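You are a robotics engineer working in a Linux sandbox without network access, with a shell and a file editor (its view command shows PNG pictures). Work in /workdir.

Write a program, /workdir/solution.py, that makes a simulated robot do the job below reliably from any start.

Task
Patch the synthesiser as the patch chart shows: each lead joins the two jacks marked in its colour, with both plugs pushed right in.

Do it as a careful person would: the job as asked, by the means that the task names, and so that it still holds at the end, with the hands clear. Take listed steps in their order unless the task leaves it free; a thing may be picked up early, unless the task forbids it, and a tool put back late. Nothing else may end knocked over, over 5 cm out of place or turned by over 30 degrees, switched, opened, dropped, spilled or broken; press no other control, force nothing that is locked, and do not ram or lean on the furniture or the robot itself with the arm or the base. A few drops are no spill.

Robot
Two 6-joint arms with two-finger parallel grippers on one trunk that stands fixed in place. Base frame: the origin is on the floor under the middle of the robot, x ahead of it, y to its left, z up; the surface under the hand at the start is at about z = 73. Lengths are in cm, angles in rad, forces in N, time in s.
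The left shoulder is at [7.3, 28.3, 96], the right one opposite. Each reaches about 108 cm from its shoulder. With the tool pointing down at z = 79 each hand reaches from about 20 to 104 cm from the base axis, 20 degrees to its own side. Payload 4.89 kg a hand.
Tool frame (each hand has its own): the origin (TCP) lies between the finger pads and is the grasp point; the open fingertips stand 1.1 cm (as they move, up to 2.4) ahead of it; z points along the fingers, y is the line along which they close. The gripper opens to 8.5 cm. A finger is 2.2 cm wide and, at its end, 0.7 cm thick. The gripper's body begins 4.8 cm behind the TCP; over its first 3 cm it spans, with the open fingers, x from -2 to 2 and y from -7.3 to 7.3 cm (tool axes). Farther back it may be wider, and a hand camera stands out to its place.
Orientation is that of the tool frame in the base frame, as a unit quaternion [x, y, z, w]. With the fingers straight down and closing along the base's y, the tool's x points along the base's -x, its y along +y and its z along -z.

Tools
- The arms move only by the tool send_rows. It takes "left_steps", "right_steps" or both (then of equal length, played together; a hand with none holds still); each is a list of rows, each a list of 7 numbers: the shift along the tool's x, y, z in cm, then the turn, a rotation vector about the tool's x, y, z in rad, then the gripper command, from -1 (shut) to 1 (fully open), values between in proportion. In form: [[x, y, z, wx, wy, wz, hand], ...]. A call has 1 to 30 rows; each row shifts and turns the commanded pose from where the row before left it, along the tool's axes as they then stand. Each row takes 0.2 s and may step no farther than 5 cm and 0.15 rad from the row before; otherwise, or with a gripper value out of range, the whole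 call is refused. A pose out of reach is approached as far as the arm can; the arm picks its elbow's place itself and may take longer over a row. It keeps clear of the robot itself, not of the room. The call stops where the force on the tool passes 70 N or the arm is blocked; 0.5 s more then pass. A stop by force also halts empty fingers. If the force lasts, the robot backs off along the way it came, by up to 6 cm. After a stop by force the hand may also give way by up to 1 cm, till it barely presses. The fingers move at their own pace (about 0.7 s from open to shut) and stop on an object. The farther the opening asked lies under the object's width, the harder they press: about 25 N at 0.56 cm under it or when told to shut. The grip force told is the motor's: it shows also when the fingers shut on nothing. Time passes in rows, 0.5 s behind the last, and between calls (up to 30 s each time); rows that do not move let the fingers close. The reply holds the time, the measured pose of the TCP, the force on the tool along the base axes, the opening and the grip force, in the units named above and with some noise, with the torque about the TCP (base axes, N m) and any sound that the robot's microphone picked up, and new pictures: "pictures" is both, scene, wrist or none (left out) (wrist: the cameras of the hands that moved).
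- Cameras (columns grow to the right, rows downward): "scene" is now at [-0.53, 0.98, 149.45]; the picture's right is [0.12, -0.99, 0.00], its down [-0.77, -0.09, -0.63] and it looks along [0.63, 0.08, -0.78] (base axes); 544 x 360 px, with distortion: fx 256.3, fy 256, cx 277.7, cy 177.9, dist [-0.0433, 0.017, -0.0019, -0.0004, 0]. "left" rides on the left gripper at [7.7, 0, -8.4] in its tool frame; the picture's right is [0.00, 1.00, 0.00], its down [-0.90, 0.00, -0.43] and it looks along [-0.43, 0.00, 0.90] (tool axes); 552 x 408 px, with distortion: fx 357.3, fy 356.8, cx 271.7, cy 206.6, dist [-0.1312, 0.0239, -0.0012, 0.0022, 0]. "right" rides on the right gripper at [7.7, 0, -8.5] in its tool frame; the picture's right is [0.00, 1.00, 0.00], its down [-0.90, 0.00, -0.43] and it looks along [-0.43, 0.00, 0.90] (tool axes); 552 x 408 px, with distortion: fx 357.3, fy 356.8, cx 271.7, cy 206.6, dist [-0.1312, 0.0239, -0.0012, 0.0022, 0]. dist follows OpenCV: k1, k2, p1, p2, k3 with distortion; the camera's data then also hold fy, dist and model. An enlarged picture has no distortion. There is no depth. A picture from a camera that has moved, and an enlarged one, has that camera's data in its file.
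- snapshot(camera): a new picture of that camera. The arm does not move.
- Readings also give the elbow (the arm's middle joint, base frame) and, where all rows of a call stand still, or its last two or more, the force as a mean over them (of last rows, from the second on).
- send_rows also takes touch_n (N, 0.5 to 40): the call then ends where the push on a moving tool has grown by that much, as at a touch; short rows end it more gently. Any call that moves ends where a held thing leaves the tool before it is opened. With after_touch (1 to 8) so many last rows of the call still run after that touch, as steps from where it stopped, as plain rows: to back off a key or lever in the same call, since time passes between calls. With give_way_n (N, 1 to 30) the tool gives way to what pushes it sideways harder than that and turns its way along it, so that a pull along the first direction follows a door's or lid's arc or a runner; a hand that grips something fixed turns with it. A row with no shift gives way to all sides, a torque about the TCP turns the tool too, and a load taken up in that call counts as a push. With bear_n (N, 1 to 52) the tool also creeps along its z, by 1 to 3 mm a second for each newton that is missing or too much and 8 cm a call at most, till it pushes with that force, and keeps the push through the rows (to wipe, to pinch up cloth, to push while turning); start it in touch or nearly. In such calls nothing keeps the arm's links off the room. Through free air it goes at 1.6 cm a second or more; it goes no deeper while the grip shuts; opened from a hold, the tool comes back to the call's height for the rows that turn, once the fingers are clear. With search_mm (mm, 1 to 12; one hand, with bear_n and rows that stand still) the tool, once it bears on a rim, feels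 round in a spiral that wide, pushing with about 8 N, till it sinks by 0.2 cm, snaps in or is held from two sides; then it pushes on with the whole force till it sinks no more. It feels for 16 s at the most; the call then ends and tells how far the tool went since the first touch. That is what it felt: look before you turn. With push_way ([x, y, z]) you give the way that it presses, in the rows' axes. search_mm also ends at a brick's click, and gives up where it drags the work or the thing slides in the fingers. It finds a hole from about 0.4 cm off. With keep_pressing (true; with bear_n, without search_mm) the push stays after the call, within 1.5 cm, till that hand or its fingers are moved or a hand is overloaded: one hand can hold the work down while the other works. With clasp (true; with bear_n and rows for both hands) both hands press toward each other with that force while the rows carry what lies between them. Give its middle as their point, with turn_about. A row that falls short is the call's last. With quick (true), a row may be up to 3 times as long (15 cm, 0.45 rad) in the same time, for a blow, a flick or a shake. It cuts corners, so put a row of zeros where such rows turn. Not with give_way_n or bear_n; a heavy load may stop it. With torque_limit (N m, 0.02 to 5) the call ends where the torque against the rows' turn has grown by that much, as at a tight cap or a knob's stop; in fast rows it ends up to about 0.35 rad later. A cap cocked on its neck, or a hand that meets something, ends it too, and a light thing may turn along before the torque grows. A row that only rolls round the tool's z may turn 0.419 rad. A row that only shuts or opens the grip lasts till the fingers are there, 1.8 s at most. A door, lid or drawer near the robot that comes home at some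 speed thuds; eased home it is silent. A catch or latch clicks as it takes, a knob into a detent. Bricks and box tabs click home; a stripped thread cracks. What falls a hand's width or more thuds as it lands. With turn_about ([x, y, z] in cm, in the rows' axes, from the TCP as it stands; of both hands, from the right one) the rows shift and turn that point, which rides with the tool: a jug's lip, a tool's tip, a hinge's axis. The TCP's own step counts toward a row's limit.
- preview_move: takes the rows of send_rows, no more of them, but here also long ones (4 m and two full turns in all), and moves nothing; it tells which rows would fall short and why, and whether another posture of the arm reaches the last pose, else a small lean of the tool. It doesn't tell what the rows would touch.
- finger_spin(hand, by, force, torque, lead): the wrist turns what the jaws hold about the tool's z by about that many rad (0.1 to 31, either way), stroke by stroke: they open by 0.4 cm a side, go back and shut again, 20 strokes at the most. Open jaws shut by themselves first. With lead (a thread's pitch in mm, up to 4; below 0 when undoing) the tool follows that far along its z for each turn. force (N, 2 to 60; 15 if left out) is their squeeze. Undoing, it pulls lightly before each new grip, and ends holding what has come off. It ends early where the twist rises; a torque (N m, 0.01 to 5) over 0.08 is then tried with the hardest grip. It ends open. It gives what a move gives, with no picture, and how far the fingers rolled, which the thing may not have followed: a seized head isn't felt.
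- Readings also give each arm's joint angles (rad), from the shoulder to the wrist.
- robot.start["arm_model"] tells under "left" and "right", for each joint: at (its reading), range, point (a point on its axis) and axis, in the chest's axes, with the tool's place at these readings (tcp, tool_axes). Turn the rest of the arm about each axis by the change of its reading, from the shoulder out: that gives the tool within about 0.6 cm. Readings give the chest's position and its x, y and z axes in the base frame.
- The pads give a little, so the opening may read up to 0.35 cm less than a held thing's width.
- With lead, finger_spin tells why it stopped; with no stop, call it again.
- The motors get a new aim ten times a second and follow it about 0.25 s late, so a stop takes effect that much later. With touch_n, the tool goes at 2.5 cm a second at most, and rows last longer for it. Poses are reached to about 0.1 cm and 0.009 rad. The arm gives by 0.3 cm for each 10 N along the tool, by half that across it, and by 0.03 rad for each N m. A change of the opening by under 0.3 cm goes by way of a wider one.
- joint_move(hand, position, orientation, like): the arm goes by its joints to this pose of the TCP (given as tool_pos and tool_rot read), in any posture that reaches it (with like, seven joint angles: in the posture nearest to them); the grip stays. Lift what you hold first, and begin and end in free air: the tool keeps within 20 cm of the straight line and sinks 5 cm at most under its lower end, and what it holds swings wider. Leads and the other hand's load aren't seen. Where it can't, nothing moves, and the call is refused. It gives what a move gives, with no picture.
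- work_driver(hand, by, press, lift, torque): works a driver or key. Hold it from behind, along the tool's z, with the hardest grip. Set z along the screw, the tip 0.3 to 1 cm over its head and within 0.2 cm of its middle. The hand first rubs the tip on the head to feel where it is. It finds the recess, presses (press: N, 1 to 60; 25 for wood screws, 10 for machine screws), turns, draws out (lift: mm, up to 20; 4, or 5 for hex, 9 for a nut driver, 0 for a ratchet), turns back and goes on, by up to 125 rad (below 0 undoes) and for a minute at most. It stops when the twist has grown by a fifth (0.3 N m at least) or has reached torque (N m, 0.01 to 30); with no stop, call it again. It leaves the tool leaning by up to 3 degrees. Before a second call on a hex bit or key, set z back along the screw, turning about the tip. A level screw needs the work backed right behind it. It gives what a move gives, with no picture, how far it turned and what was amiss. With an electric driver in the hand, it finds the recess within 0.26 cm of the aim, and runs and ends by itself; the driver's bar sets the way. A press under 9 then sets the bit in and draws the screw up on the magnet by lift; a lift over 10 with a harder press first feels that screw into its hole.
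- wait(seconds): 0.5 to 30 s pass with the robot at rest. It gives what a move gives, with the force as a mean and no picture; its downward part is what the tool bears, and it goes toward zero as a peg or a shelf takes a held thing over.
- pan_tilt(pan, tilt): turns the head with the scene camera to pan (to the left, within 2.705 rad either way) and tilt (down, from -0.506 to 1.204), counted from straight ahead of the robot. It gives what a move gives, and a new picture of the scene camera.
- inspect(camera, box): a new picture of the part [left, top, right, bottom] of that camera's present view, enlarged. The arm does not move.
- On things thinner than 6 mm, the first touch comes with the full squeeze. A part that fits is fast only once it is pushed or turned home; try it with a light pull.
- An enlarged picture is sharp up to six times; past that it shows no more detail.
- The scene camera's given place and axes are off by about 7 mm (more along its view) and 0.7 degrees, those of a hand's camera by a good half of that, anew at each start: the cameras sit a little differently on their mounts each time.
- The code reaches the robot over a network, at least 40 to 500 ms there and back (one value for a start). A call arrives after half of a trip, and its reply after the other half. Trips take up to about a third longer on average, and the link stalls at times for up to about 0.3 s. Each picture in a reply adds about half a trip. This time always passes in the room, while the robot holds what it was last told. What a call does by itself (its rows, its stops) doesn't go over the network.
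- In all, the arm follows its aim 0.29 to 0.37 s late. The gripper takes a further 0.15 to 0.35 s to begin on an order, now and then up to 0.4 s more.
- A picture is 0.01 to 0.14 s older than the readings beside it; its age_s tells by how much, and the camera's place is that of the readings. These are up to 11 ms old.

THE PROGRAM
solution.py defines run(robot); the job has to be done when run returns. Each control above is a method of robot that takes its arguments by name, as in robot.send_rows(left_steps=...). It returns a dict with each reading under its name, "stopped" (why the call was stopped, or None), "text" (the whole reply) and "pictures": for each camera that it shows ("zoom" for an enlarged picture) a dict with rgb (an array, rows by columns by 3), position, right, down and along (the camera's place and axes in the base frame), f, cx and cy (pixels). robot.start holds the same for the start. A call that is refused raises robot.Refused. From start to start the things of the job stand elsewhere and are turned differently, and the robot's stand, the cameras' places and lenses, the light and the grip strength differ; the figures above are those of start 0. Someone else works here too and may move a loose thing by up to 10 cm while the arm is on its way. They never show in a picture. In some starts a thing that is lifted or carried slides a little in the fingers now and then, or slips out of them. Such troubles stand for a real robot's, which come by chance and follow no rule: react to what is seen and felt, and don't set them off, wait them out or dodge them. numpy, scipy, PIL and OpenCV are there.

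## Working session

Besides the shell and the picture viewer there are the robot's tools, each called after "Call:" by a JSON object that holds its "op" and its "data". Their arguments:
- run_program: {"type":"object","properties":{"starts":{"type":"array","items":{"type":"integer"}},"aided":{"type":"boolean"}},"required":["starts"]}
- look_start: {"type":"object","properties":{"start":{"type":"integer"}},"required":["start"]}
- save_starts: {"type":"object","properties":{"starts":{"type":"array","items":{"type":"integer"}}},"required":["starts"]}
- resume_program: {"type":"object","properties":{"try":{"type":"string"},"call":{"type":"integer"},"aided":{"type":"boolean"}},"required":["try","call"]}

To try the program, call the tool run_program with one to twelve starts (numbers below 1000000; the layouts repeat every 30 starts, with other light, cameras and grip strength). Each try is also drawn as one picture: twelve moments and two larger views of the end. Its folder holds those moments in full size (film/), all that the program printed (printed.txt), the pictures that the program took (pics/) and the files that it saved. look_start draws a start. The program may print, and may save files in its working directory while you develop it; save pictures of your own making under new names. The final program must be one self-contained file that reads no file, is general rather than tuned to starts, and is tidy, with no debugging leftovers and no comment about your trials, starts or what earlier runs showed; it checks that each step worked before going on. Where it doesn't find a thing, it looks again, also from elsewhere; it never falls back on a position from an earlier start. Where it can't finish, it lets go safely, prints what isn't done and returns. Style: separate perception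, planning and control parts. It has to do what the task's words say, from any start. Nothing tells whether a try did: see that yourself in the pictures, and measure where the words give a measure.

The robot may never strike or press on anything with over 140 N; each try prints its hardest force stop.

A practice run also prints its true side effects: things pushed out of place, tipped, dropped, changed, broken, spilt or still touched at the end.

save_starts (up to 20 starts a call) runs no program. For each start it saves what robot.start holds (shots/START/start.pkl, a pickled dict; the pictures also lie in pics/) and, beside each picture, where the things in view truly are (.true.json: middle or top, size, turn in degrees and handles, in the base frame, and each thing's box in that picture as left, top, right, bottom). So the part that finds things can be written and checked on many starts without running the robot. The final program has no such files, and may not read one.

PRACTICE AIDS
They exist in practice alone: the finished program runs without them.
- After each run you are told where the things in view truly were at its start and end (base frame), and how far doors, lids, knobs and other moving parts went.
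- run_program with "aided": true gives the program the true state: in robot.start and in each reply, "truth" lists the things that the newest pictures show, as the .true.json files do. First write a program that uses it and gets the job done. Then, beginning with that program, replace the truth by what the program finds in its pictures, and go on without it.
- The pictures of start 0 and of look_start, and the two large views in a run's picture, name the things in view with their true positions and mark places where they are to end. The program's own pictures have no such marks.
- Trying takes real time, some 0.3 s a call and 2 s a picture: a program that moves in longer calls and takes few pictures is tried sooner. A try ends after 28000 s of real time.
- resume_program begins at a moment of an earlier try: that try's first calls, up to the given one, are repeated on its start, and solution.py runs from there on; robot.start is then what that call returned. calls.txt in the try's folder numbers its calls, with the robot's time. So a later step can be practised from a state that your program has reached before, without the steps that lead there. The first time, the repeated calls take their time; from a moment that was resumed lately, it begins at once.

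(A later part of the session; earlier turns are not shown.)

```bash
cd /workdir && cat src/p_job.py
```

```text
# ======================================================================================
# Control: the job
# ======================================================================================

ROUNDS, MOST_STEPS = 3, 40           # steps are counted for each lead in each round
PATIENCE = 3                         # troubles in a row after which a lead is put down


class Bench:
    """Finds the synthesiser, the chart and the leads, and keeps track of them."""

    def __init__(self, robot, arms, eyes):
        self.robot, self.arms, self.eyes = robot, arms, eyes
        self.synth = self.chart = self.panel_print = self.patch = None
        self.side_of = {}

    def survey(self):
        """Find the synthesiser, set the hands' cameras right by its jacks and read the chart."""
        scene = self._search_from_head()
        self.eyes.white["scene"] = table_colour(scene, self.synth)
        patch = self._read_from_head()
        sightings = []
        for pose_of, reach in ((overview_pose, 4.0), (front_pose, 1.5), (end_pose, 1.0)):
            self.arms.move({hand: pose_of(self.synth, hand) for hand in HANDS})
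            for hand in HANDS:
                view = self.eyes.look(hand)
                if pose_of is overview_pose:
                    self.eyes.white[hand] = table_colour(view, self.synth)
                    self._note_sides(hand, self.eyes.corrected(hand, view))
                jacks = find_jacks(view, self.synth, reach)
                if len(jacks) < 5:
                    raise Trouble(f"the {hand} camera does not see the jacks")
                sightings.append((hand, view, jacks))
            self.synth, errors, miss = adjust(sightings, self.synth)
            if miss > 0.5:
                raise Trouble("the views of the jacks do not agree")
            self.eyes.mount_error.update(errors)
        fronts = [self.eyes.corrected(hand, view) for hand, view, _ in sightings[2:4]]
        self.panel_print = PanelPrint(fronts, self.synth)
        for view in fronts:
            if patch is None:
                self.chart = find_chart(view, self.synth)
                patch = read_chart(view, self.chart)
        if patch is None:
            raise Trouble("the chart cannot be read")
        self.patch = patch

    def step_aside(self):
        self.arms.move({hand: raised(self.arms.pose(hand), TRAVEL_Z) for hand in HANDS},
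                       {hand: aside_pose(hand) for hand in HANDS})

    def _search_from_head(self):
        self.step_aside()
        for pan in (None, 0.0, 0.4, -0.4):
            if pan is not None:
                self.eyes.turn_head(pan, 0.85)
            view = self.eyes.look("scene")
            synth = find_case(view)
            if synth is not None:
                self.synth = synth
                return view
        raise Trouble("the synthesiser is not in sight")

    def _read_from_head(self):
        self.chart = find_chart(self.eyes.look("scene"), self.synth)
        view = self.eyes.look_closely("scene", self.chart.at(CHART_SCALE * JACK_PLACES), 10.0)
        self.chart = find_chart(view, self.synth)
        return read_chart(view, self.chart)

    def _note_sides(self, hand, view):
        area = self.synth.at(grid(18.0, 20.0, 0.2, -CASE_HEIGHT) + [-SIDE[hand] * 18.0, 0.0, 0.0])
        for colour, likeness in view.likeness.items():
            plan = np.multiply(*view.resample(likeness, area))
            self.side_of.setdefault(colour, {})[hand] = cv2.morphologyEx(plan, cv2.MORPH_TOPHAT, np.ones((9, 9))).sum()

    def track(self, *cameras):
        """Bring the synthesiser's place up to date by one of these cameras; tells how far it has moved."""
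        before = self.synth
        if not any(self._track_in(self.eyes.look(camera)) for camera in cameras):
            raise Trouble("the synthesiser is not where it was")
        return np.abs(self.synth.at(JACK_PLACES) - before.at(JACK_PLACES)).max()

    def _track_in(self, view):
        found = self.panel_print.find(view, self.synth, 2.0) or self.panel_print.search(view, self.synth)
        self.synth = found or self.synth
        return found is not None

    def _find_again(self):
        """Search for the synthesiser afresh; the hands have to be empty."""
        z = self.synth.origin[2]
        self._search_from_head()
        self.synth = Synth(*self.synth.origin[:2], self.synth.heading, z)
        self.stand_by()
        self.track(*HANDS)

    def stand_by(self):
        self.arms.move({hand: raised(self.arms.pose(hand), TRAVEL_Z - 4.0) for hand in HANDS},
                       {hand: overview_pose(self.synth, hand) for hand in HANDS})

    def views_of_table(self, colour):
        """Views in which a lead may lie, the likeliest first, each with the middle of what it shows."""
        hands = sorted(HANDS, key=lambda hand: -self.side_of[colour][hand])
        self.stand_by()
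        first = self.eyes.look(hands[0])
        if not self._track_in(first) and not self._track_in(self.eyes.look(hands[1])):
            self._find_again()
            first = self.eyes.look(hands[0])
        for number, ((out, back), hand) in enumerate(itertools.product(LOOKOUTS, hands)):
            if number >= len(hands):
                self.arms.move({hand: overview_pose(self.synth, hand, out, back),
                                OTHER[hand]: overview_pose(self.synth, OTHER[hand], 28.0)})
            middle = np.r_[on_side(self.synth, hand, out, back + 15.0, 0.0)[:2], TABLE_Z + BARREL_RADIUS]
            yield self.eyes.look(hand) if number else first, middle

    def doubtful(self, plugs):
        """Those of the plugs, (colour, hand, jack), that neither hand's camera shows right in."""
        self.stand_by()
        self.arms.move({hand: checking_pose(self.synth, hand) for hand in HANDS}, rest=0.4)
        for camera in HANDS:
            self.track(camera)
            plugs = [(colour, hand, jack) for colour, hand, jack in plugs if not self._shows_in(camera, colour, jack)]
        return plugs

    def _shows_in(self, camera, colour, jack):
        hole = self.synth.jack(jack)
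        view = self.eyes.look_closely(camera, [hole, hole + PLUG_LENGTH * UP], 1.0)
        height = plug_height(view, colour, hole, held=False)
        return height is not None and abs(height) < 0.22


class Job:
    """Patches one lead after the other, choosing each step by what the hands hold."""

    def __init__(self, robot):
        self.robot = robot
        self.arms = Arms(robot)
        self.eyes = Eyes(robot, self.arms)
        self.bench = Bench(robot, self.arms, self.eyes)
        self.in_hand = {}                # hand: its plug, in the tool's frame
        self.seated = set()              # jacks with their plugs right in
        self.grasp = None                # the grasp of a lead that is not off the table yet
        self.tried_grasps = []
        self.pinned = {}                 # colour: whether that lead was felt to be pinned down
        self.spot = None                 # where loose plugs hang to be taken
        self.heading = None              # with which a hand comes to its jack
        self.troubles = 0                # in a row, with the present lead

    @property
    def synth(self):
        return self.bench.synth

    def holders(self):
        return [hand for hand in HANDS if self.arms.holds(hand)]

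    def plug_of(self, hand):
        return self.in_hand[hand].carried_by(self.arms.pose(hand))

    def attempt(self, what, step, *arguments):
        """Carry out a step; tells whether it went without trouble."""
        try:
            step(*arguments)
            return True
        except (Trouble, self.robot.Refused) as trouble:
            print(f"{what}: {trouble}")
            self.arms.wait(0.5)
            return False

    # ---- the whole job

    def run(self):
        leads = []
        if any(self.attempt("survey", self.bench.survey) for _ in range(3)):
            leads = plan_order(self.bench.patch)
        else:
            print("Not done: the synthesiser and its chart were not made out.")
        for _ in range(ROUNDS):
            if not self.unfinished(leads):
                break
            for colour, ends in self.unfinished(leads):
                self.patch_lead(colour, ends)
            self.attempt("check", self.check, leads)
        self.attempt("clearing the hands", self.bench.step_aside)
        for colour, ends in self.unfinished(leads):
            print(f"Not done: the {colour} lead from {ends[0][1]} to {ends[1][1]}.")

    def unfinished(self, leads):
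        return [(colour, ends) for colour, ends in leads if any(jack not in self.seated for _, jack in ends)]

    def check(self, leads):
        """Look at every plug that has been put in, and go to those that do not seem to be right in."""
        plugs = [(colour, hand, jack) for colour, ends in leads for hand, jack in ends if jack in self.seated]
        for colour, hand, jack in self.bench.doubtful(plugs):
            self.attempt(f"{colour} lead", self.press_again, colour, hand, jack)
            if self.holders():
                self.leave_plug(hand)

    # ---- one lead

    def patch_lead(self, colour, ends):
        """Join the jacks of ends, (hand, jack) in turn, or leave the lead after too many troubles."""
        self.troubles = 0
        for _ in range(MOST_STEPS):
            self.troubles = 0 if self.attempt(f"{colour} lead", self.next_step, colour, ends) else self.troubles + 1
            if not self.unfinished([(colour, ends)]):
                return
            if self.troubles == 2 * PATIENCE:
                break
            if self.troubles == PATIENCE:
                self.put_down(colour, ends)
        self.put_down(colour, ends)

    def next_step(self, colour, ends):
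        holders = self.holders()
        ready = [hand for hand in holders if self.arms.holds_barrel(hand) and is_upright(self.in_hand[hand])]
        done = [(hand, jack) for hand, jack in ends if jack in self.seated]
        waiting = [(hand, jack) for hand, jack in ends if jack not in self.seated]
        if all(hand in ready for hand, _ in waiting):
            self.plug_in(colour, *waiting[0])
        elif done:
            self.pull_out(colour, *done[0])
        elif not holders:
            self.pick_up(colour)
        elif self.grasp and self.grasp.lifter:
            self.draw_out(colour, self.grasp)
        elif self.grasp:
            self.lift_off(colour, self.grasp)
        elif len(holders) == 1:
            self.take_loose_plug(colour, OTHER[holders[0]])
        else:
            self.let_hang(next(hand for hand in HANDS if hand not in ready))

    def put_down(self, colour, ends):
        """Empty the hands, laying a loose lead on the table."""
        if self.holders() and not any(jack in self.seated for _, jack in ends):
            self.attempt(f"{colour} lead", self.lower_lead)
        for hand in self.holders():
            self.attempt(f"{colour} lead", self.let_go, hand)
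        self.grasp = None

    def let_go(self, hand):
        self.arms.set_opening(hand, PLUG_OPENING)
        self.arms.move({hand: backed(self.arms.pose(hand), 8.0)}, speed=10.0)

    def lower_lead(self):
        if self.grasp:
            self.arms.move({self.grasp.hand: backed(self.grasp.pose, 1.0)}, speed=8.0)
            return
        if len(self.holders()) == 2:
            self.let_hang(HANDS[0])
        holder = self.holders()[0]
        self.arms.move({holder: hanging_pose(self.synth, holder, self.in_hand[holder], self.spot),
                        OTHER[holder]: overview_pose(self.synth, OTHER[holder])})
        self.arms.move({holder: laying_pose(self.synth, holder, self.spot)}, speed=10.0)

    # ---- from the table

    def pick_up(self, colour):
        grasp = self.choose_grasp(colour)
        hand, other = grasp.hand, OTHER[grasp.hand]
        self.arms.opening[hand] = self.arms.opening[other] = grasp.opening
        try:
            self.arms.move(plan_approach(self.synth, grasp), *({hand: backed(grasp.pose, d)} for d in (14.0, 5.0)))
            self.grasp = grasp = self.refine_grasp(colour, grasp)
        finally:
            self.tried_grasps.append(grasp)
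        self.arms.opening[hand] = grasp.opening
        self.arms.move({hand: backed(grasp.pose, 3.0)}, {hand: grasp.pose.shifted(1.5 * UP)}, speed=8.0)
        self.arms.move({hand: grasp.pose.shifted(0.03 * UP)}, speed=1.3, touch=4.0)
        self.arms.set_opening(hand, SHUT)
        if not self.arms.holds_barrel(hand):
            self.let_go(hand)
            raise Trouble("the fingers missed the plug")
        self.in_hand[hand] = grasp.plug.seen_from(self.arms.pose(hand))
        self.spot = hanging_spot(self.synth, hand)

    def surroundings(self, lift=0.0):
        return Surroundings(self.synth, self.bench.chart, bool(self.seated), lift)

    def grasps_of(self, colour, view, plug, hand, lifter, lift):
        others = view.coloured(but=colour)
        return plan_grasps(self.synth, self.surroundings(lift), plug, (hand, lifter, lift),
                           lambda points: view.resample(others, points)[0].mean(), self.tried_grasps)

    def choose_grasp(self, colour):
        for view, middle in self.bench.views_of_table(colour):
            plugs = lying_plugs(view, colour, middle, (36.0, 32.0), self.bench.chart)
            entries = entries_under(view, colour, self.synth) if plugs else []
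            for pinned in [self.pinned[colour]] if colour in self.pinned else [len(entries) > 0, False]:
                grasps = [grasp for plug in plugs for role in plan_roles(self.synth, plug, entries, pinned)
                          for grasp in self.grasps_of(colour, view, plug, *role)]
                if grasps:
                    return min(grasps, key=lambda grasp: grasp.cost)
        raise Trouble("no plug of it is in sight with room around it")

    def refine_grasp(self, colour, grasp):
        """Much the same grasp, planned anew from a close view."""
        view = self.eyes.look_closely(grasp.hand, [grasp.plug.middle], 4.0)
        plug = resting_plug(view, colour, grasp.plug)
        grasps = self.grasps_of(colour, view, plug, grasp.hand, grasp.lifter, grasp.lift) if plug else []
        grasps = [new for new in grasps if turn_between(new.pose, grasp.pose) < 0.3]
        if not grasps:
            self.arms.move({grasp.hand: backed(grasp.pose, 14.0)})
            raise Trouble("there is no room around the plug" if plug else "the plug is no longer where it was seen")
        return min(grasps, key=lambda new: new.cost)

    def lift_off(self, colour, grasp):
        """Lift a lead that seems to lie free, feeling whether it does."""
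        hand = grasp.hand
        self.arms.move({hand: backed(grasp.pose, 3.0)}, speed=8.0)
        hanging = hanging_pose(self.synth, hand, self.in_hand[hand], self.spot)
        over = Frame((grasp.pose.origin + hanging.origin) / 2, grasp.pose.axes)
        if self.arms.move({hand: raised(over, TABLE_Z + CABLE_LENGTH + 6.0)}, speed=2.5, touch=5.0):
            self.pinned[colour] = True
            self.put_down(colour, [])
            raise Trouble("the lead is held fast")
        self.lifted(colour)

    def lifted(self, colour):
        self.pinned[colour], self.grasp = False, None
        self.tried_grasps.clear()

    def draw_out(self, colour, grasp):
        """Raise the end of the synthesiser, draw the lead out from under it and set it down."""
        hand, lifter = grasp.hand, grasp.lifter
        if self.arms.pose(hand).origin[2] < grasp.pose.origin[2] + 0.3:
            self.arms.move({hand: backed(grasp.pose, 0.4)})
        self.grip_cheek(lifter)
        try:
            self.arms.move(*[{lifter: cheek_pose(self.synth, lifter, share * grasp.lift)} for share in (0.5, 1.0)],
                           speed=2.5)
            for extra in (0.0, 2.5):
                if extra:
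                    self.arms.move({hand: self.arms.pose(hand).shifted(-4.0 * UP)}, speed=8.0)
                    self.arms.move({lifter: cheek_pose(self.synth, lifter, grasp.lift + extra)}, speed=2.5)
                if not self.arms.move({hand: drawing_pose(self.synth, grasp, 2.5 * extra)}, speed=2.5, touch=6.0):
                    self.lifted(colour)
                    return
            self.arms.move({hand: self.arms.pose(hand).shifted(-6.0 * UP)}, speed=8.0)
            raise Trouble("the lead is caught")
        finally:
            self.set_down(lifter, grasp.lift)

    def grip_cheek(self, hand):
        self.arms.opening[hand] = CHEEK_OPENING
        self.arms.move({hand: raised(cheek_pose(self.synth, hand), TRAVEL_Z - 6.0)},
                       {hand: cheek_pose(self.synth, hand).shifted(7.0 * UP)})
        self.bench.track(hand)
        grip = cheek_pose(self.synth, hand)
        self.arms.move({hand: grip.shifted(0.9 * UP)}, speed=10.0)
        self.arms.settle(hand, grip.shifted(0.9 * UP))
        self.arms.move({hand: grip.shifted(-0.15 * UP)}, speed=1.0, touch=4.0)
        self.arms.set_opening(hand, SHUT)
        if abs(self.arms.gap(hand) - 2 * (CASE_HALF[0] - CHEEK_MIDDLE)) > 0.25:
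            self.leave_cheek(hand)
            raise Trouble("the fingers missed the cheek of the synthesiser")

    def set_down(self, hand, lift):
        try:
            if self.arms.holds(hand):
                self.arms.move(*[{hand: cheek_pose(self.synth, hand, height)} for height in (lift / 2, 0.8)], speed=2.5)
                self.arms.move({hand: cheek_pose(self.synth, hand).shifted(-1.0 * UP)}, speed=1.0, touch=7.0)
        finally:
            self.leave_cheek(hand)

    def leave_cheek(self, hand):
        self.arms.set_opening(hand, CHEEK_OPENING)
        self.arms.move({hand: self.arms.pose(hand).shifted(8.0 * UP)}, {hand: waiting_pose(self.synth, hand)})

    # ---- from hand to hand

    def take_loose_plug(self, colour, hand):
        """Hang the lead from the other hand and take its lower plug upright."""
        holder = OTHER[hand]
        self.hang_lead(holder, HOLDING_TURNS[self.troubles % len(HOLDING_TURNS)])
        plug = self.see_loose_plug(colour, hand)
        pose = plan_taking(self.synth, self.surroundings(), hand, plug, self.arms.pose(holder))
        if pose is None:
            raise Trouble("the hanging plug points the wrong way")
        self.arms.opening[hand] = TAKING_OPENING
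        self.arms.move({hand: short_of(pose, 8.0)})
        self.arms.move({hand: short_of(pose, 3.0)}, {hand: pose}, speed=8.0)
        self.arms.settle(hand, pose)
        self.arms.set_opening(hand, SHUT)
        if not self.arms.holds_barrel(hand):
            self.arms.set_opening(hand, TAKING_OPENING)
            self.arms.move({hand: short_of(pose, 8.0)})
            raise Trouble("the fingers missed the hanging plug")
        self.in_hand[hand] = plug.seen_from(self.arms.pose(hand))
        usual = facing(self.synth, hand, np.r_[self.spot[:2], plug.middle[2] + 1.0], TAKING_TURN, 0.0)
        if turn_between(pose, usual) > 0.3 or self.troubles:
            self.arms.move({hand: usual, holder: hanging_pose(self.synth, holder, self.in_hand[holder], self.spot)})

    def hang_lead(self, holder, turn):
        hanging = hanging_pose(self.synth, holder, self.in_hand[holder], self.spot, turn)
        pose = self.arms.pose(holder)
        if np.linalg.norm(hanging.at(CAMERA_PLACE) - pose.at(CAMERA_PLACE)) > 2.0:
            self.arms.move({holder: way_round(self.synth, pose, hanging)}, {holder: hanging}, speed=20.0, eased=True)

    def see_loose_plug(self, colour, hand):
        """The hanging plug, from two sides."""
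        self.arms.opening[hand] = WIDEST_GAP
        aslant, plug = self.watch_till_still(colour, hand, self.find_loose_plug(colour, hand))
        self.arms.move({hand: peering_poses(self.synth, hand, plug.middle)[1]})
        ahead, seen = self.see_closely(colour, hand, plug, 4.5)
        middle = crossing_point(aslant.camera.origin, plug.middle, ahead.camera.origin, seen.middle)
        guess = Plug(middle + seen.shoulder - seen.middle, seen.axis)
        plug, in_aslant, in_ahead = fit_plug([aslant, ahead], colour, guess, 1.0, 0.8)
        if in_aslant < 0.8 or in_ahead < 0.9:
            raise Trouble("the views of the hanging plug do not agree")
        return plug

    def find_loose_plug(self, colour, hand):
        for expected in (self.spot, self.spot + 8.0 * UP):
            self.arms.move({hand: peering_poses(self.synth, hand, expected)[0]}, rest=0.6)
            plug = hanging_plug(self.eyes.look(hand), colour, expected, 10.0)
            if plug is not None:
                return plug
        raise Trouble("the hanging plug is not in sight")

    def see_closely(self, colour, hand, plug, reach):
        """A close view of a hanging plug that is within reach of where it was, and the plug in it."""
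        view = self.eyes.look_closely(hand, [plug.middle], reach + 1.5)
        seen = hanging_plug(view, colour, plug.middle, reach)
        if seen is None:
            raise Trouble("the hanging plug is out of sight")
        return view, fit_plug([view], colour, seen, 1.0, 0.3)[0]

    def watch_till_still(self, colour, hand, plug):
        view, plug = self.see_closely(colour, hand, plug, 3.0)
        for _ in range(8):
            self.arms.wait(0.7)
            before = view.pixel(plug.middle)
            later, plug = self.see_closely(colour, hand, plug, 3.0)
            swing = np.linalg.norm(view.pixel(plug.middle) - before) / view.pixels_per_cm(plug.middle)
            view = later
            if swing < 0.15:
                break
        return view, plug

    def let_hang(self, hand):
        """While the other hand holds the lead up, let go of a plug that is not held upright."""
        holder = OTHER[hand]
        stages = plan_handover(self.synth, hand, self.arms.poses(), self.in_hand, self.spot)
        self.arms.move(*stages, speed=14.0)
        if not self.arms.holds(holder):
            raise Trouble("the plug has slipped out of the fingers")
        self.arms.set_opening(hand, TAKING_OPENING)
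        release = self.arms.pose(hand)
        self.arms.move({hand: release.shifted(-7.0 * level(release.axes[:, 2]))})

    # ---- into the jacks

    def go_before(self, hand, jack, in_hand):
        """Bring a hand, with what it holds, before a jack, and the other to where it sees it."""
        for _ in range(2):
            self.heading = plugging_heading(self.synth, hand, jack, self.seated - {jack})
            goals = {hand: backed(over_jack(in_hand, self.synth.jack(jack), 2.0, self.heading), 7.5),
                     OTHER[hand]: watching_pose(self.synth, OTHER[hand], jack)}
            height = 24.0 if len(self.holders()) == 2 else 13.0
            self.arms.move(*route(self.synth, self.arms.poses(), goals, height), speed=18.0)
            if self.bench.track(hand, OTHER[hand], "scene") < 0.8:
                return
        raise Trouble("the synthesiser keeps moving")

    def plug_in(self, colour, hand, jack):
        self.go_before(hand, jack, self.in_hand[hand])
        self.arms.move({hand: over_jack(self.in_hand[hand], self.synth.jack(jack), 2.0, self.heading)},
                       speed=10.0, rest=0.4)
        try:
            hole = self.measure(colour, hand, jack)
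            self.enter(colour, hand, hole)
            self.push_home(colour, hand, hole)
        except Trouble:
            self.arms.move({hand: self.arms.pose(hand).shifted(2.0 * UP)}, speed=3.0)
            self.arms.move({hand: backed(self.arms.pose(hand), 7.0)}, speed=10.0)
            raise
        self.seated.add(jack)
        self.leave_plug(hand)

    def measure(self, colour, hand, jack):
        """See from two sides how a hand holds its plug over a jack; gives the jack's middle."""
        if self.bench.track(hand, OTHER[hand]) > 0.6:
            raise Trouble("the synthesiser has moved")
        guess, pose = self.plug_of(hand), self.arms.pose(hand)
        own = self.eyes.look_closely(hand, [self.synth.jack(jack), guess.along(-PLUG_LENGTH)], 1.0)
        side = self.eyes.look_closely(OTHER[hand], [guess.tip, guess.along(-PLUG_LENGTH)], 1.5)
        plug = held_plug(own, side, colour, guess, pose) if self.arms.holds_barrel(hand) else None
        self.in_hand[hand] = plug.seen_from(pose) if plug else ASKEW
        if not is_upright(self.in_hand[hand]):
            raise Trouble("the plug has slid in the fingers")
        hole = find_hole(own, self.synth, JACKS[jack])
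        return self.synth.jack(jack) if hole is None else hole

    def enter(self, colour, hand, hole):
        """Set the pin into the mouth of the jack."""
        def over(height):
            return over_jack(self.in_hand[hand], hole, height, self.heading)

        self.arms.move({hand: over(1.0)}, {hand: over(0.35)}, speed=3.0)
        self.arms.settle(hand, over(0.35))
        self.arms.move({hand: over(-0.5)}, speed=1.0, touch=5.0)
        if self.plug_of(hand).tip[2] > hole[2] - 0.3:
            self.arms.feel_for_hole(hand)
            if self.plug_of(hand).tip[2] > hole[2] - 0.3 or not self.arms.holds(hand):
                raise Trouble("the pin does not enter the jack")

    def height_in(self, colour, hand, hole):
        view = self.eyes.look_closely(hand, [hole, hole + PLUG_LENGTH * UP], 1.0)
        return plug_height(view, colour, hole, held=True)

    def push_home(self, colour, hand, hole):
        """Push a plug whose pin is in the jack till it is seen to sit on the panel."""
        for _ in range(3):
            pose = self.arms.pose(hand)
            room = min(pose.at(FINGER_CORNERS)[:, 2].min(), self.plug_of(hand).shoulder[2]) - hole[2]
            self.arms.move({hand: pose.shifted(-(room + 0.33) * UP)}, speed=1.5, rest=0.6)
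            height = self.height_in(colour, hand, hole)
            if height is None or height > PIN_LENGTH - 0.3:
                raise Trouble("the pin is not in the jack")
            if height < 0.12:
                return
            self.arms.set_opening(hand, PLUG_OPENING)
            self.grip_standing(hand, hole, height)
        raise Trouble("the plug does not go right in")

    def grip_standing(self, hand, hole, height):
        pose = over_jack(UPRIGHT, hole, height - PIN_LENGTH, self.heading)
        self.arms.move({hand: pose}, speed=4.0)
        self.arms.settle(hand, pose)
        self.arms.set_opening(hand, SHUT)
        self.in_hand[hand] = standing(hole, height).seen_from(self.arms.pose(hand))

    def leave_plug(self, hand):
        self.arms.set_opening(hand, PLUG_OPENING)
        self.arms.move(*({hand: pose} for pose in leaving(self.arms.pose(hand))), speed=10.0)

    def take_hold_in(self, colour, hand, jack):
        """Grip the plug in a jack; gives how far it stands out of it."""
        self.arms.opening[hand] = PLUG_OPENING
        self.go_before(hand, jack, UPRIGHT)
        hole = self.synth.jack(jack)
        before, away = leaving(over_jack(UPRIGHT, hole, -PIN_LENGTH, self.heading))
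        self.arms.move({hand: before}, speed=10.0, rest=0.4)
        height = self.height_in(colour, hand, hole)
        if height is None:
            self.seated.discard(jack)
            self.arms.move({hand: away})
            raise Trouble(f"no plug of it is in {jack}")
        self.grip_standing(hand, hole, height)
        if not self.arms.holds_barrel(hand):
            self.leave_plug(hand)
            raise Trouble(f"the fingers missed the plug in {jack}")
        return height

    def press_again(self, colour, hand, jack):
        self.take_hold_in(colour, hand, jack)
        self.seated.discard(jack)
        self.push_home(colour, hand, self.synth.jack(jack))
        self.seated.add(jack)

    def pull_out(self, colour, hand, jack):
        """Unplug a lead whose other plug has got away, to hang it up and start afresh."""
        self.take_hold_in(colour, hand, jack)
        self.seated.discard(jack)
        self.spot = hanging_spot(self.synth, hand)
        self.arms.move({hand: self.arms.pose(hand).shifted(2.5 * UP)}, speed=1.5)
        self.arms.move({hand: backed(self.arms.pose(hand), 8.0)}, speed=8.0)
        if not self.arms.holds(OTHER[hand]):
            self.arms.move({OTHER[hand]: overview_pose(self.synth, OTHER[hand])})
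            self.arms.move({hand: raised(self.arms.pose(hand), self.spot[2] + CABLE_LENGTH)},
                           speed=2.5, touch=5.0)


def run(robot):
    Job(robot).run()
```

```bash
cd /workdir && cat src/a_base.py src/f_reach.py src/m_arms.py
```

```text
"""Patch a synthesiser as its patch chart shows.

For each lead, one hand picks a plug off the table (the other raises the end of the synthesiser
if that stands on the lead). The hands then take the plugs from the hanging lead in turn, so
that each holds one upright, measure each other's plug, and push them into the marked jacks.

Lengths are in cm. The file has four parts: geometry, perception, planning and control.
"""
import dataclasses
import functools
import itertools

import cv2
import numpy as np
from scipy.ndimage import map_coordinates
from scipy.optimize import least_squares
from scipy.spatial.transform import Rotation

# ======================================================================================
# Geometry
# ======================================================================================

UP = np.array([0.0, 0.0, 1.0])
HANDS = ("left", "right")
OTHER = {"left": "right", "right": "left"}
SIDE = {"left": 1.0, "right": -1.0}          # sign of y on a hand's own side
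TABLE_Z = 73.0

# The synthesiser, from the middle of its panel: to the right, to the back, up.
JACKS = {
    "OSC PITCH": (-12.7, 0.2), "OSC RAMP": (-9.3, 0.2), "FILTER IN": (-4.5, 0.2),
    "FILTER CUTOFF": (-1.1, 0.2), "ENV GATE": (3.5, 0.2), "LFO OUT": (8.1, 0.2), "AMP IN": (12.7, 0.2),
    "OSC PULSE": (-12.7, -4.2), "FILTER OUT": (-4.5, -4.2), "ENV OUT": (3.5, -4.2),
    "LFO SYNC": (8.1, -4.2), "AMP LEVEL": (12.7, -4.2),
}
JACK_PLACES = np.array([[u, v, 0.0] for u, v in JACKS.values()])
KNOB_PLACES = np.array([[u, 4.6, 0.8] for u in (-11.0, -2.8, 3.5, 8.1, 12.7)])
PANEL_HALF = np.array([16.0, 7.5])
CASE_HALF = np.array([17.2, 7.7])
CASE_HEIGHT, CHEEK_RISE, CHEEK_MIDDLE = 5.0, 0.4, 16.6

# The chart leans back; its diagram is the panel enlarged. Its sheet, from the diagram's middle:
CHART_SCALE, CHART_SLOPE, CHART_HEIGHT = 1.22, 60.0, 16.4
CHART_SHEET = np.array([[-21.0, -18.5, -3.0], [21.3, 11.8, 0.0]])

# A plug, along its axis from the shoulder that comes to rest on the panel.
PIN_LENGTH, BARREL_LENGTH, SLEEVE_LENGTH = 1.4, 2.6, 1.0
PLUG_LENGTH = BARREL_LENGTH + SLEEVE_LENGTH
BARREL_RADIUS, SLEEVE_RADII, CABLE_RADIUS = 0.48, (0.38, 0.26), 0.19
CABLE_LENGTH, CABLE_BEND = 28.0, 3.0         # the plug's weight bends the cable over about this length

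# The hand, in its tool frame.
FINGER_REACH, FINGER_HALF_WIDTH, FINGER_THICKNESS, WIDEST_GAP = 2.4, 1.1, 0.7, 8.5
CAMERA_PLACE = np.array([7.7, 0.0, -8.45])
CAMERA_PITCH = 25.5


def unit(vector):
    vector = np.asarray(vector, float)
    return vector / np.linalg.norm(vector)


def level(vector):
    """The horizontal direction of a vector."""
    return unit([vector[0], vector[1], 0.0])


def turned(axis, degrees):
    return Rotation.from_rotvec(unit(axis) * np.radians(degrees)).as_matrix()


def turn_onto(start, goal):
    """The smallest rotation that takes one direction to another."""
    return Rotation.align_vectors([goal], [start])[0].as_matrix()


def angle_between(a, b):
    return np.degrees(np.arccos(np.clip(unit(a) @ unit(b), -1, 1)))


def tool_axes(heading, lean):
    """The fingers point down, leaning toward the heading (degrees); the camera trails behind."""
    return turned(UP, heading) @ turned([0, -1, 0], lean) @ np.diag([-1.0, 1.0, -1.0])


class Frame:
    """A place with three axes (the columns of a rotation matrix)."""

    def __init__(self, origin, axes):
        self.origin, self.axes = np.asarray(origin, float), np.asarray(axes, float)

    def at(self, local):
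        return self.origin + np.asarray(local, float) @ self.axes.T

    def local(self, points):
        return (np.asarray(points, float) - self.origin) @ self.axes

    def shifted(self, shift):
        return Frame(self.origin + shift, self.axes)

    @staticmethod
    def placing(local, point, axes):
        """The frame with these axes that has its local point at the given point."""
        return Frame(np.asarray(point, float) - axes @ local, axes)


def turn_between(frame, other):
    """In radians."""
    return Rotation.from_matrix(frame.axes.T @ other.axes).magnitude()


class Synth(Frame):
    """The panel's frame. The heading (degrees) is the way from its front to its back."""

    def __init__(self, x, y, heading, z=TABLE_Z + CASE_HEIGHT):
        super().__init__([x, y, z], turned(UP, heading - 90.0))
        self.heading = heading

    def jack(self, name):
        return self.at([*JACKS[name], 0.0])

    def nudged(self, right, back, degrees):
        x, y, z = self.at([right, back, 0.0])
        return Synth(x, y, self.heading + degrees, z)


class Plug:
    """The middle of a plug's shoulder and the way its pin points."""

    def __init__(self, shoulder, axis):
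        self.shoulder, self.axis = np.asarray(shoulder, float), unit(axis)

    def along(self, distance):
        return self.shoulder + distance * self.axis

    @property
    def tip(self):
        return self.along(PIN_LENGTH)

    @property
    def middle(self):
        return self.along(-BARREL_LENGTH / 2)

    def seen_from(self, frame):
        return Plug(frame.local(self.shoulder), self.axis @ frame.axes)

    def carried_by(self, frame):
        return Plug(frame.at(self.shoulder), frame.axes @ self.axis)


def standing(point, height=0.0):
    """A plug upright over a point, with its shoulder so high."""
    return Plug(point + height * UP, -UP)


class Trouble(Exception):
    """A step did not work."""




# ======================================================================================
# Planning: room for the arms
# ======================================================================================

# The left arm; the right one is its mirror image. Shapes are sets of balls (x, y, z, radius).
ARM_BASE = np.array([6.0, 42.0, 96.0])
UPPER_ARM, FOREARM, WRIST_OFFSET, WRIST_LINK, HAND_LENGTH = 42.5, 39.2, 13.4, 10.0, 24.2
SELF_MARGIN, MUTUAL_MARGIN = 4.0, 2.0        # the robot keeps an arm this far from itself and from the other


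def rod(start, end, radius, spacing=3.0):
    middles = np.linspace(start, end, int(np.linalg.norm(end - start) / spacing) + 2)
    return np.column_stack([middles, np.full(len(middles), radius)])


def gap_between(balls, others):
    return np.min(np.linalg.norm(balls[:, None, :3] - others[:, :3], axis=-1) - balls[:, 3:] - others[:, 3])


def hand_shape(pose, opening):
    """The fingers, the gripper's body and the camera."""
    pad = opening / 2
    finger = [(0.7, pad + 0.35, 2.0, 0.45), (-0.7, pad + 0.35, 2.0, 0.45), (0.55, pad + 0.55, 0.4, 0.75),
              (-0.55, pad + 0.55, 0.4, 0.75), (0.0, pad + 1.0, -1.9, 1.35), (0.0, pad + 2.1, -4.2, 1.9),
              (0.0, 4.4, -6.6, 2.1)]
    balls = np.array([(x, side * y, z, radius) for x, y, z, radius in finger for side in (-1, 1)]
                     + [(0.0, 0.0, z, 4.2) for z in (-9.5, -13.0)] + [(*CAMERA_PLACE, 2.9)])
    return np.column_stack([pose.at(balls[:, :3]), balls[:, 3]])


class Arm:
    """The shape of an arm, elbow up, with its tool at a pose."""

    def __init__(self, hand, pose, opening=2.4):
        base, centre = ARM_BASE * [1.0, SIDE[hand], 1.0], pose.at([0.0, 0.0, -HAND_LENGTH])
        radius = np.linalg.norm((centre - base)[:2])
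        swing = np.degrees(np.arcsin(min(WRIST_OFFSET / radius, 1.0)))
        hinge = turned(UP, SIDE[hand] * swing - 90.0) @ level(centre - base)
        offset, link = SIDE[hand] * WRIST_OFFSET * hinge, np.cross(hinge, pose.axes[:, 2])
        knuckle = centre - WRIST_LINK * unit(link)
        span = knuckle - offset - base
        length = np.linalg.norm(span)
        cosine = np.clip((UPPER_ARM ** 2 + length ** 2 - FOREARM ** 2) / (2 * UPPER_ARM * length), -1.0, 1.0)
        elbow = base + UPPER_ARM * turned(hinge, np.degrees(np.arccos(cosine))) @ unit(span)

        upper = np.vstack([rod(base - 10.0 * UP, base, 6.0), rod(base, base + 1.18 * offset, 6.0),
                           rod(base + offset, elbow + offset, 5.0), rod(elbow, elbow + offset, 5.5)])
        wrist = np.vstack([rod(knuckle - 1.1 * offset, knuckle, 4.0), rod(knuckle, centre, 4.0),
                           rod(pose.at([0.0, 0.0, -2.0 - HAND_LENGTH]), pose.at([0.0, 0.0, -16.0]), 4.2)])
        self.hand = hand_shape(pose, opening)
        self.end = np.vstack([wrist, self.hand])
        self.links = np.vstack([upper, rod(elbow, base + span, 3.8), wrist])
        self.room = min(gap_between(upper, self.end) - SELF_MARGIN, UPPER_ARM + FOREARM - 1.0 - length,
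                        radius - WRIST_OFFSET, 20.0 * (np.linalg.norm(link) - 0.25),
                        0.1 * (160.0 - angle_between(link, -pose.axes[:, 0])))


def room_in(*stages):
    """How far the arms are, at the worst of these stages, from meeting or reaching their limits."""
    rooms = []
    for stage in stages:
        arms = [Arm(hand, pose) for hand, pose in stage.items()]
        rooms += [arm.room for arm in arms]
        for one, other in itertools.permutations(arms, 2):
            rooms += [gap_between(one.links, np.vstack([other.links, other.hand])) - MUTUAL_MARGIN,
                      gap_between(one.hand, other.hand) + 2.0]
    return min(rooms)


def first_with_room(options, room_of, enough):
    """The first option that leaves enough room, or else the one that leaves the most."""
    return max(options, key=lambda option: min(room_of(option), enough))


class Surroundings:
    """The table, the synthesiser with the leads that stand in it, and the chart."""

    def __init__(self, synth, chart, patched, lift=0.0):
        top = CHEEK_RISE + min(lift, NEAR_LIFT)
        self.boxes = [(synth, [*-CASE_HALF, -CASE_HEIGHT], [*CASE_HALF, top]),
                      (synth, [-12.0, 3.7, 0.0], [13.6, 5.5, top + 1.2]), (chart, *CHART_SHEET)]
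        if patched:
            self.boxes.append((synth, [-13.5, -5.5, 0.0], [13.5, 2.0, 13.0]))

    def clearance(self, arm):
        middles, radii = arm.end[:, :3], arm.end[:, 3]
        gaps = [np.min((middles[:, 2] - radii)[radii > 2.5]) - TABLE_Z]
        for frame, low, high in self.boxes:
            local = frame.local(middles)
            gaps.append(np.min(np.linalg.norm(local - np.clip(local, low, high), axis=1) - radii))
        return min(gaps)


# ======================================================================================
# Control: arms and cameras
# ======================================================================================

ROW_SECONDS, MOST_ROWS = 0.2, 30
SHUT = 0.0


def shares_of_way(count, eased):
    shares = np.linspace(0.0, 1.0, count + 1)
    return shares * shares * (3 - 2 * shares) if eased else shares


def rows_between(start, goal, shares):
    """Steps, in the tool's own axes, along the straight way from one pose to another."""
    spin = Rotation.from_matrix(start.axes.T @ goal.axes).as_rotvec()
    return [[*((goal.origin - start.origin) * (after - before) @ start.axes
               @ Rotation.from_rotvec(spin * before).as_matrix()), *(spin * (after - before))]
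            for before, after in zip(shares, shares[1:])]


class Arms:
    """Moves the hands and keeps their newest readings."""

    def __init__(self, robot):
        self.robot, self.readings = robot, dict(robot.start)
        self.opening = {hand: SHUT if self.readings[f"{hand}_gripper_force"] > 5 else min(self.gap(hand), WIDEST_GAP)
                        for hand in HANDS}

    def pose(self, hand):
        return Frame(self.readings[f"{hand}_tool_pos"],
                     Rotation.from_quat(self.readings[f"{hand}_tool_rot"]).as_matrix())

    def poses(self):
        return {hand: self.pose(hand) for hand in HANDS}

    def gap(self, hand):
        return self.readings[f"{hand}_finger_gap"]

    def force(self, hand):
        return np.array(self.readings[f"{hand}_force"])

    def holds(self, hand):
        return self.opening[hand] == SHUT and self.gap(hand) > 0.2

    def holds_barrel(self, hand):
        return self.holds(hand) and abs(self.gap(hand) - 2 * BARREL_RADIUS) < 0.2

    def wait(self, seconds):
        self.readings.update(self.robot.wait(seconds=seconds))

    def set_opening(self, hand, opening):
        self.opening[hand] = opening
        self._send({hand: [[0.0] * 6]})

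    def move(self, *stages, speed=22.0, eased=False, rest=0.0, touch=None):
        """Pass through the stages, each a pose for one hand or both. With touch (N) the move ends
        at a push that large, and tells whether it did; any other stop is a trouble."""
        poses = {hand: self.pose(hand) for stage in stages for hand in stage}
        rows = {hand: [] for hand in poses}
        for stage in stages:
            goals = {**poses, **stage}
            seconds = max(max(np.linalg.norm(goals[hand].origin - pose.origin) / speed,
                              turn_between(pose, goals[hand]) / 0.7)
                          for hand, pose in poses.items())
            shares = shares_of_way(int(seconds * (1.5 if eased else 1.0) / ROW_SECONDS) + 1, eased)
            for hand, pose in poses.items():
                rows[hand] += rows_between(pose, goals[hand], shares)
            poses = goals
        still = [[0.0] * 6] * round(rest / ROW_SECONDS)
        stopped = self._send({hand: steps + still for hand, steps in rows.items()},
                             **({"touch_n": touch} if touch else {}))
        if stopped and touch and "as much as was asked" in stopped:
            return True
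        if stopped:
            raise Trouble(f"the move stopped: {stopped}")
        for hand, goal in poses.items():
            if np.linalg.norm(self.pose(hand).origin - goal.origin) > 2.0:
                raise Trouble(f"the {hand} hand fell short of its goal")
        return False

    def settle(self, hand, goal):
        """Take out what is left of a hand's error at its goal."""
        for _ in range(3):
            if np.linalg.norm((self.pose(hand).origin - goal.origin)[:2]) < 0.05:
                return
            self.move({hand: goal})

    def feel_for_hole(self, hand):
        """Bear down on what the hand holds and circle till it sinks."""
        self._send({hand: [[0.0] * 6] * 3}, bear_n=14.0, search_mm=4.0, push_way=(-UP @ self.pose(hand).axes).tolist())

    def _send(self, rows, **options):
        for first in range(0, max(map(len, rows.values())), MOST_ROWS):
            orders = {f"{hand}_steps": [[*map(float, step), float(2 * self.opening[hand] / WIDEST_GAP - 1)]
                                        for step in steps[first:first + MOST_ROWS]] for hand, steps in rows.items()}
            reply = self.robot.send_rows(**orders, **options)
            self.readings.update(reply)
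            if reply["stopped"]:
                return reply["stopped"]
        return None


class Eyes:
    """Takes pictures and corrects them by what is known of each camera."""

    def __init__(self, robot, arms):
        self.robot, self.arms = robot, arms
        self.mount_error = {camera: np.zeros(6) for camera in (*HANDS, "scene")}
        self.white = {camera: np.full(3, 150.0) for camera in (*HANDS, "scene")}
        self.sample = {camera: (robot.start["pictures"][camera], arms.pose(camera) if camera in HANDS else None)
                       for camera in (*HANDS, "scene")}

    def _view(self, camera, picture):
        return View(picture, self.mount_error[camera], self.white[camera])

    def corrected(self, camera, view):
        return self._view(camera, view.picture)

    def turn_head(self, pan, tilt):
        self.sample["scene"] = self.robot.pan_tilt(pan=pan, tilt=tilt)["pictures"]["scene"], None

    def look(self, camera):
        return self._view(camera, self.robot.snapshot(camera=camera)["pictures"][camera])

    def look_closely(self, camera, points, margin=0.0):
        """An enlarged picture of the points, with a margin in cm."""
        picture, pose_then = self.sample[camera]
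        view, points = self._view(camera, picture), np.asarray(points, float)
        if pose_then is not None:
            points = pose_then.at(self.arms.pose(camera).local(points))
        box = view.box_around(points, margin * view.pixels_per_cm(points.mean(0)))
        return self._view(camera, self.robot.inspect(camera=camera, box=box)["pictures"]["zoom"])
```

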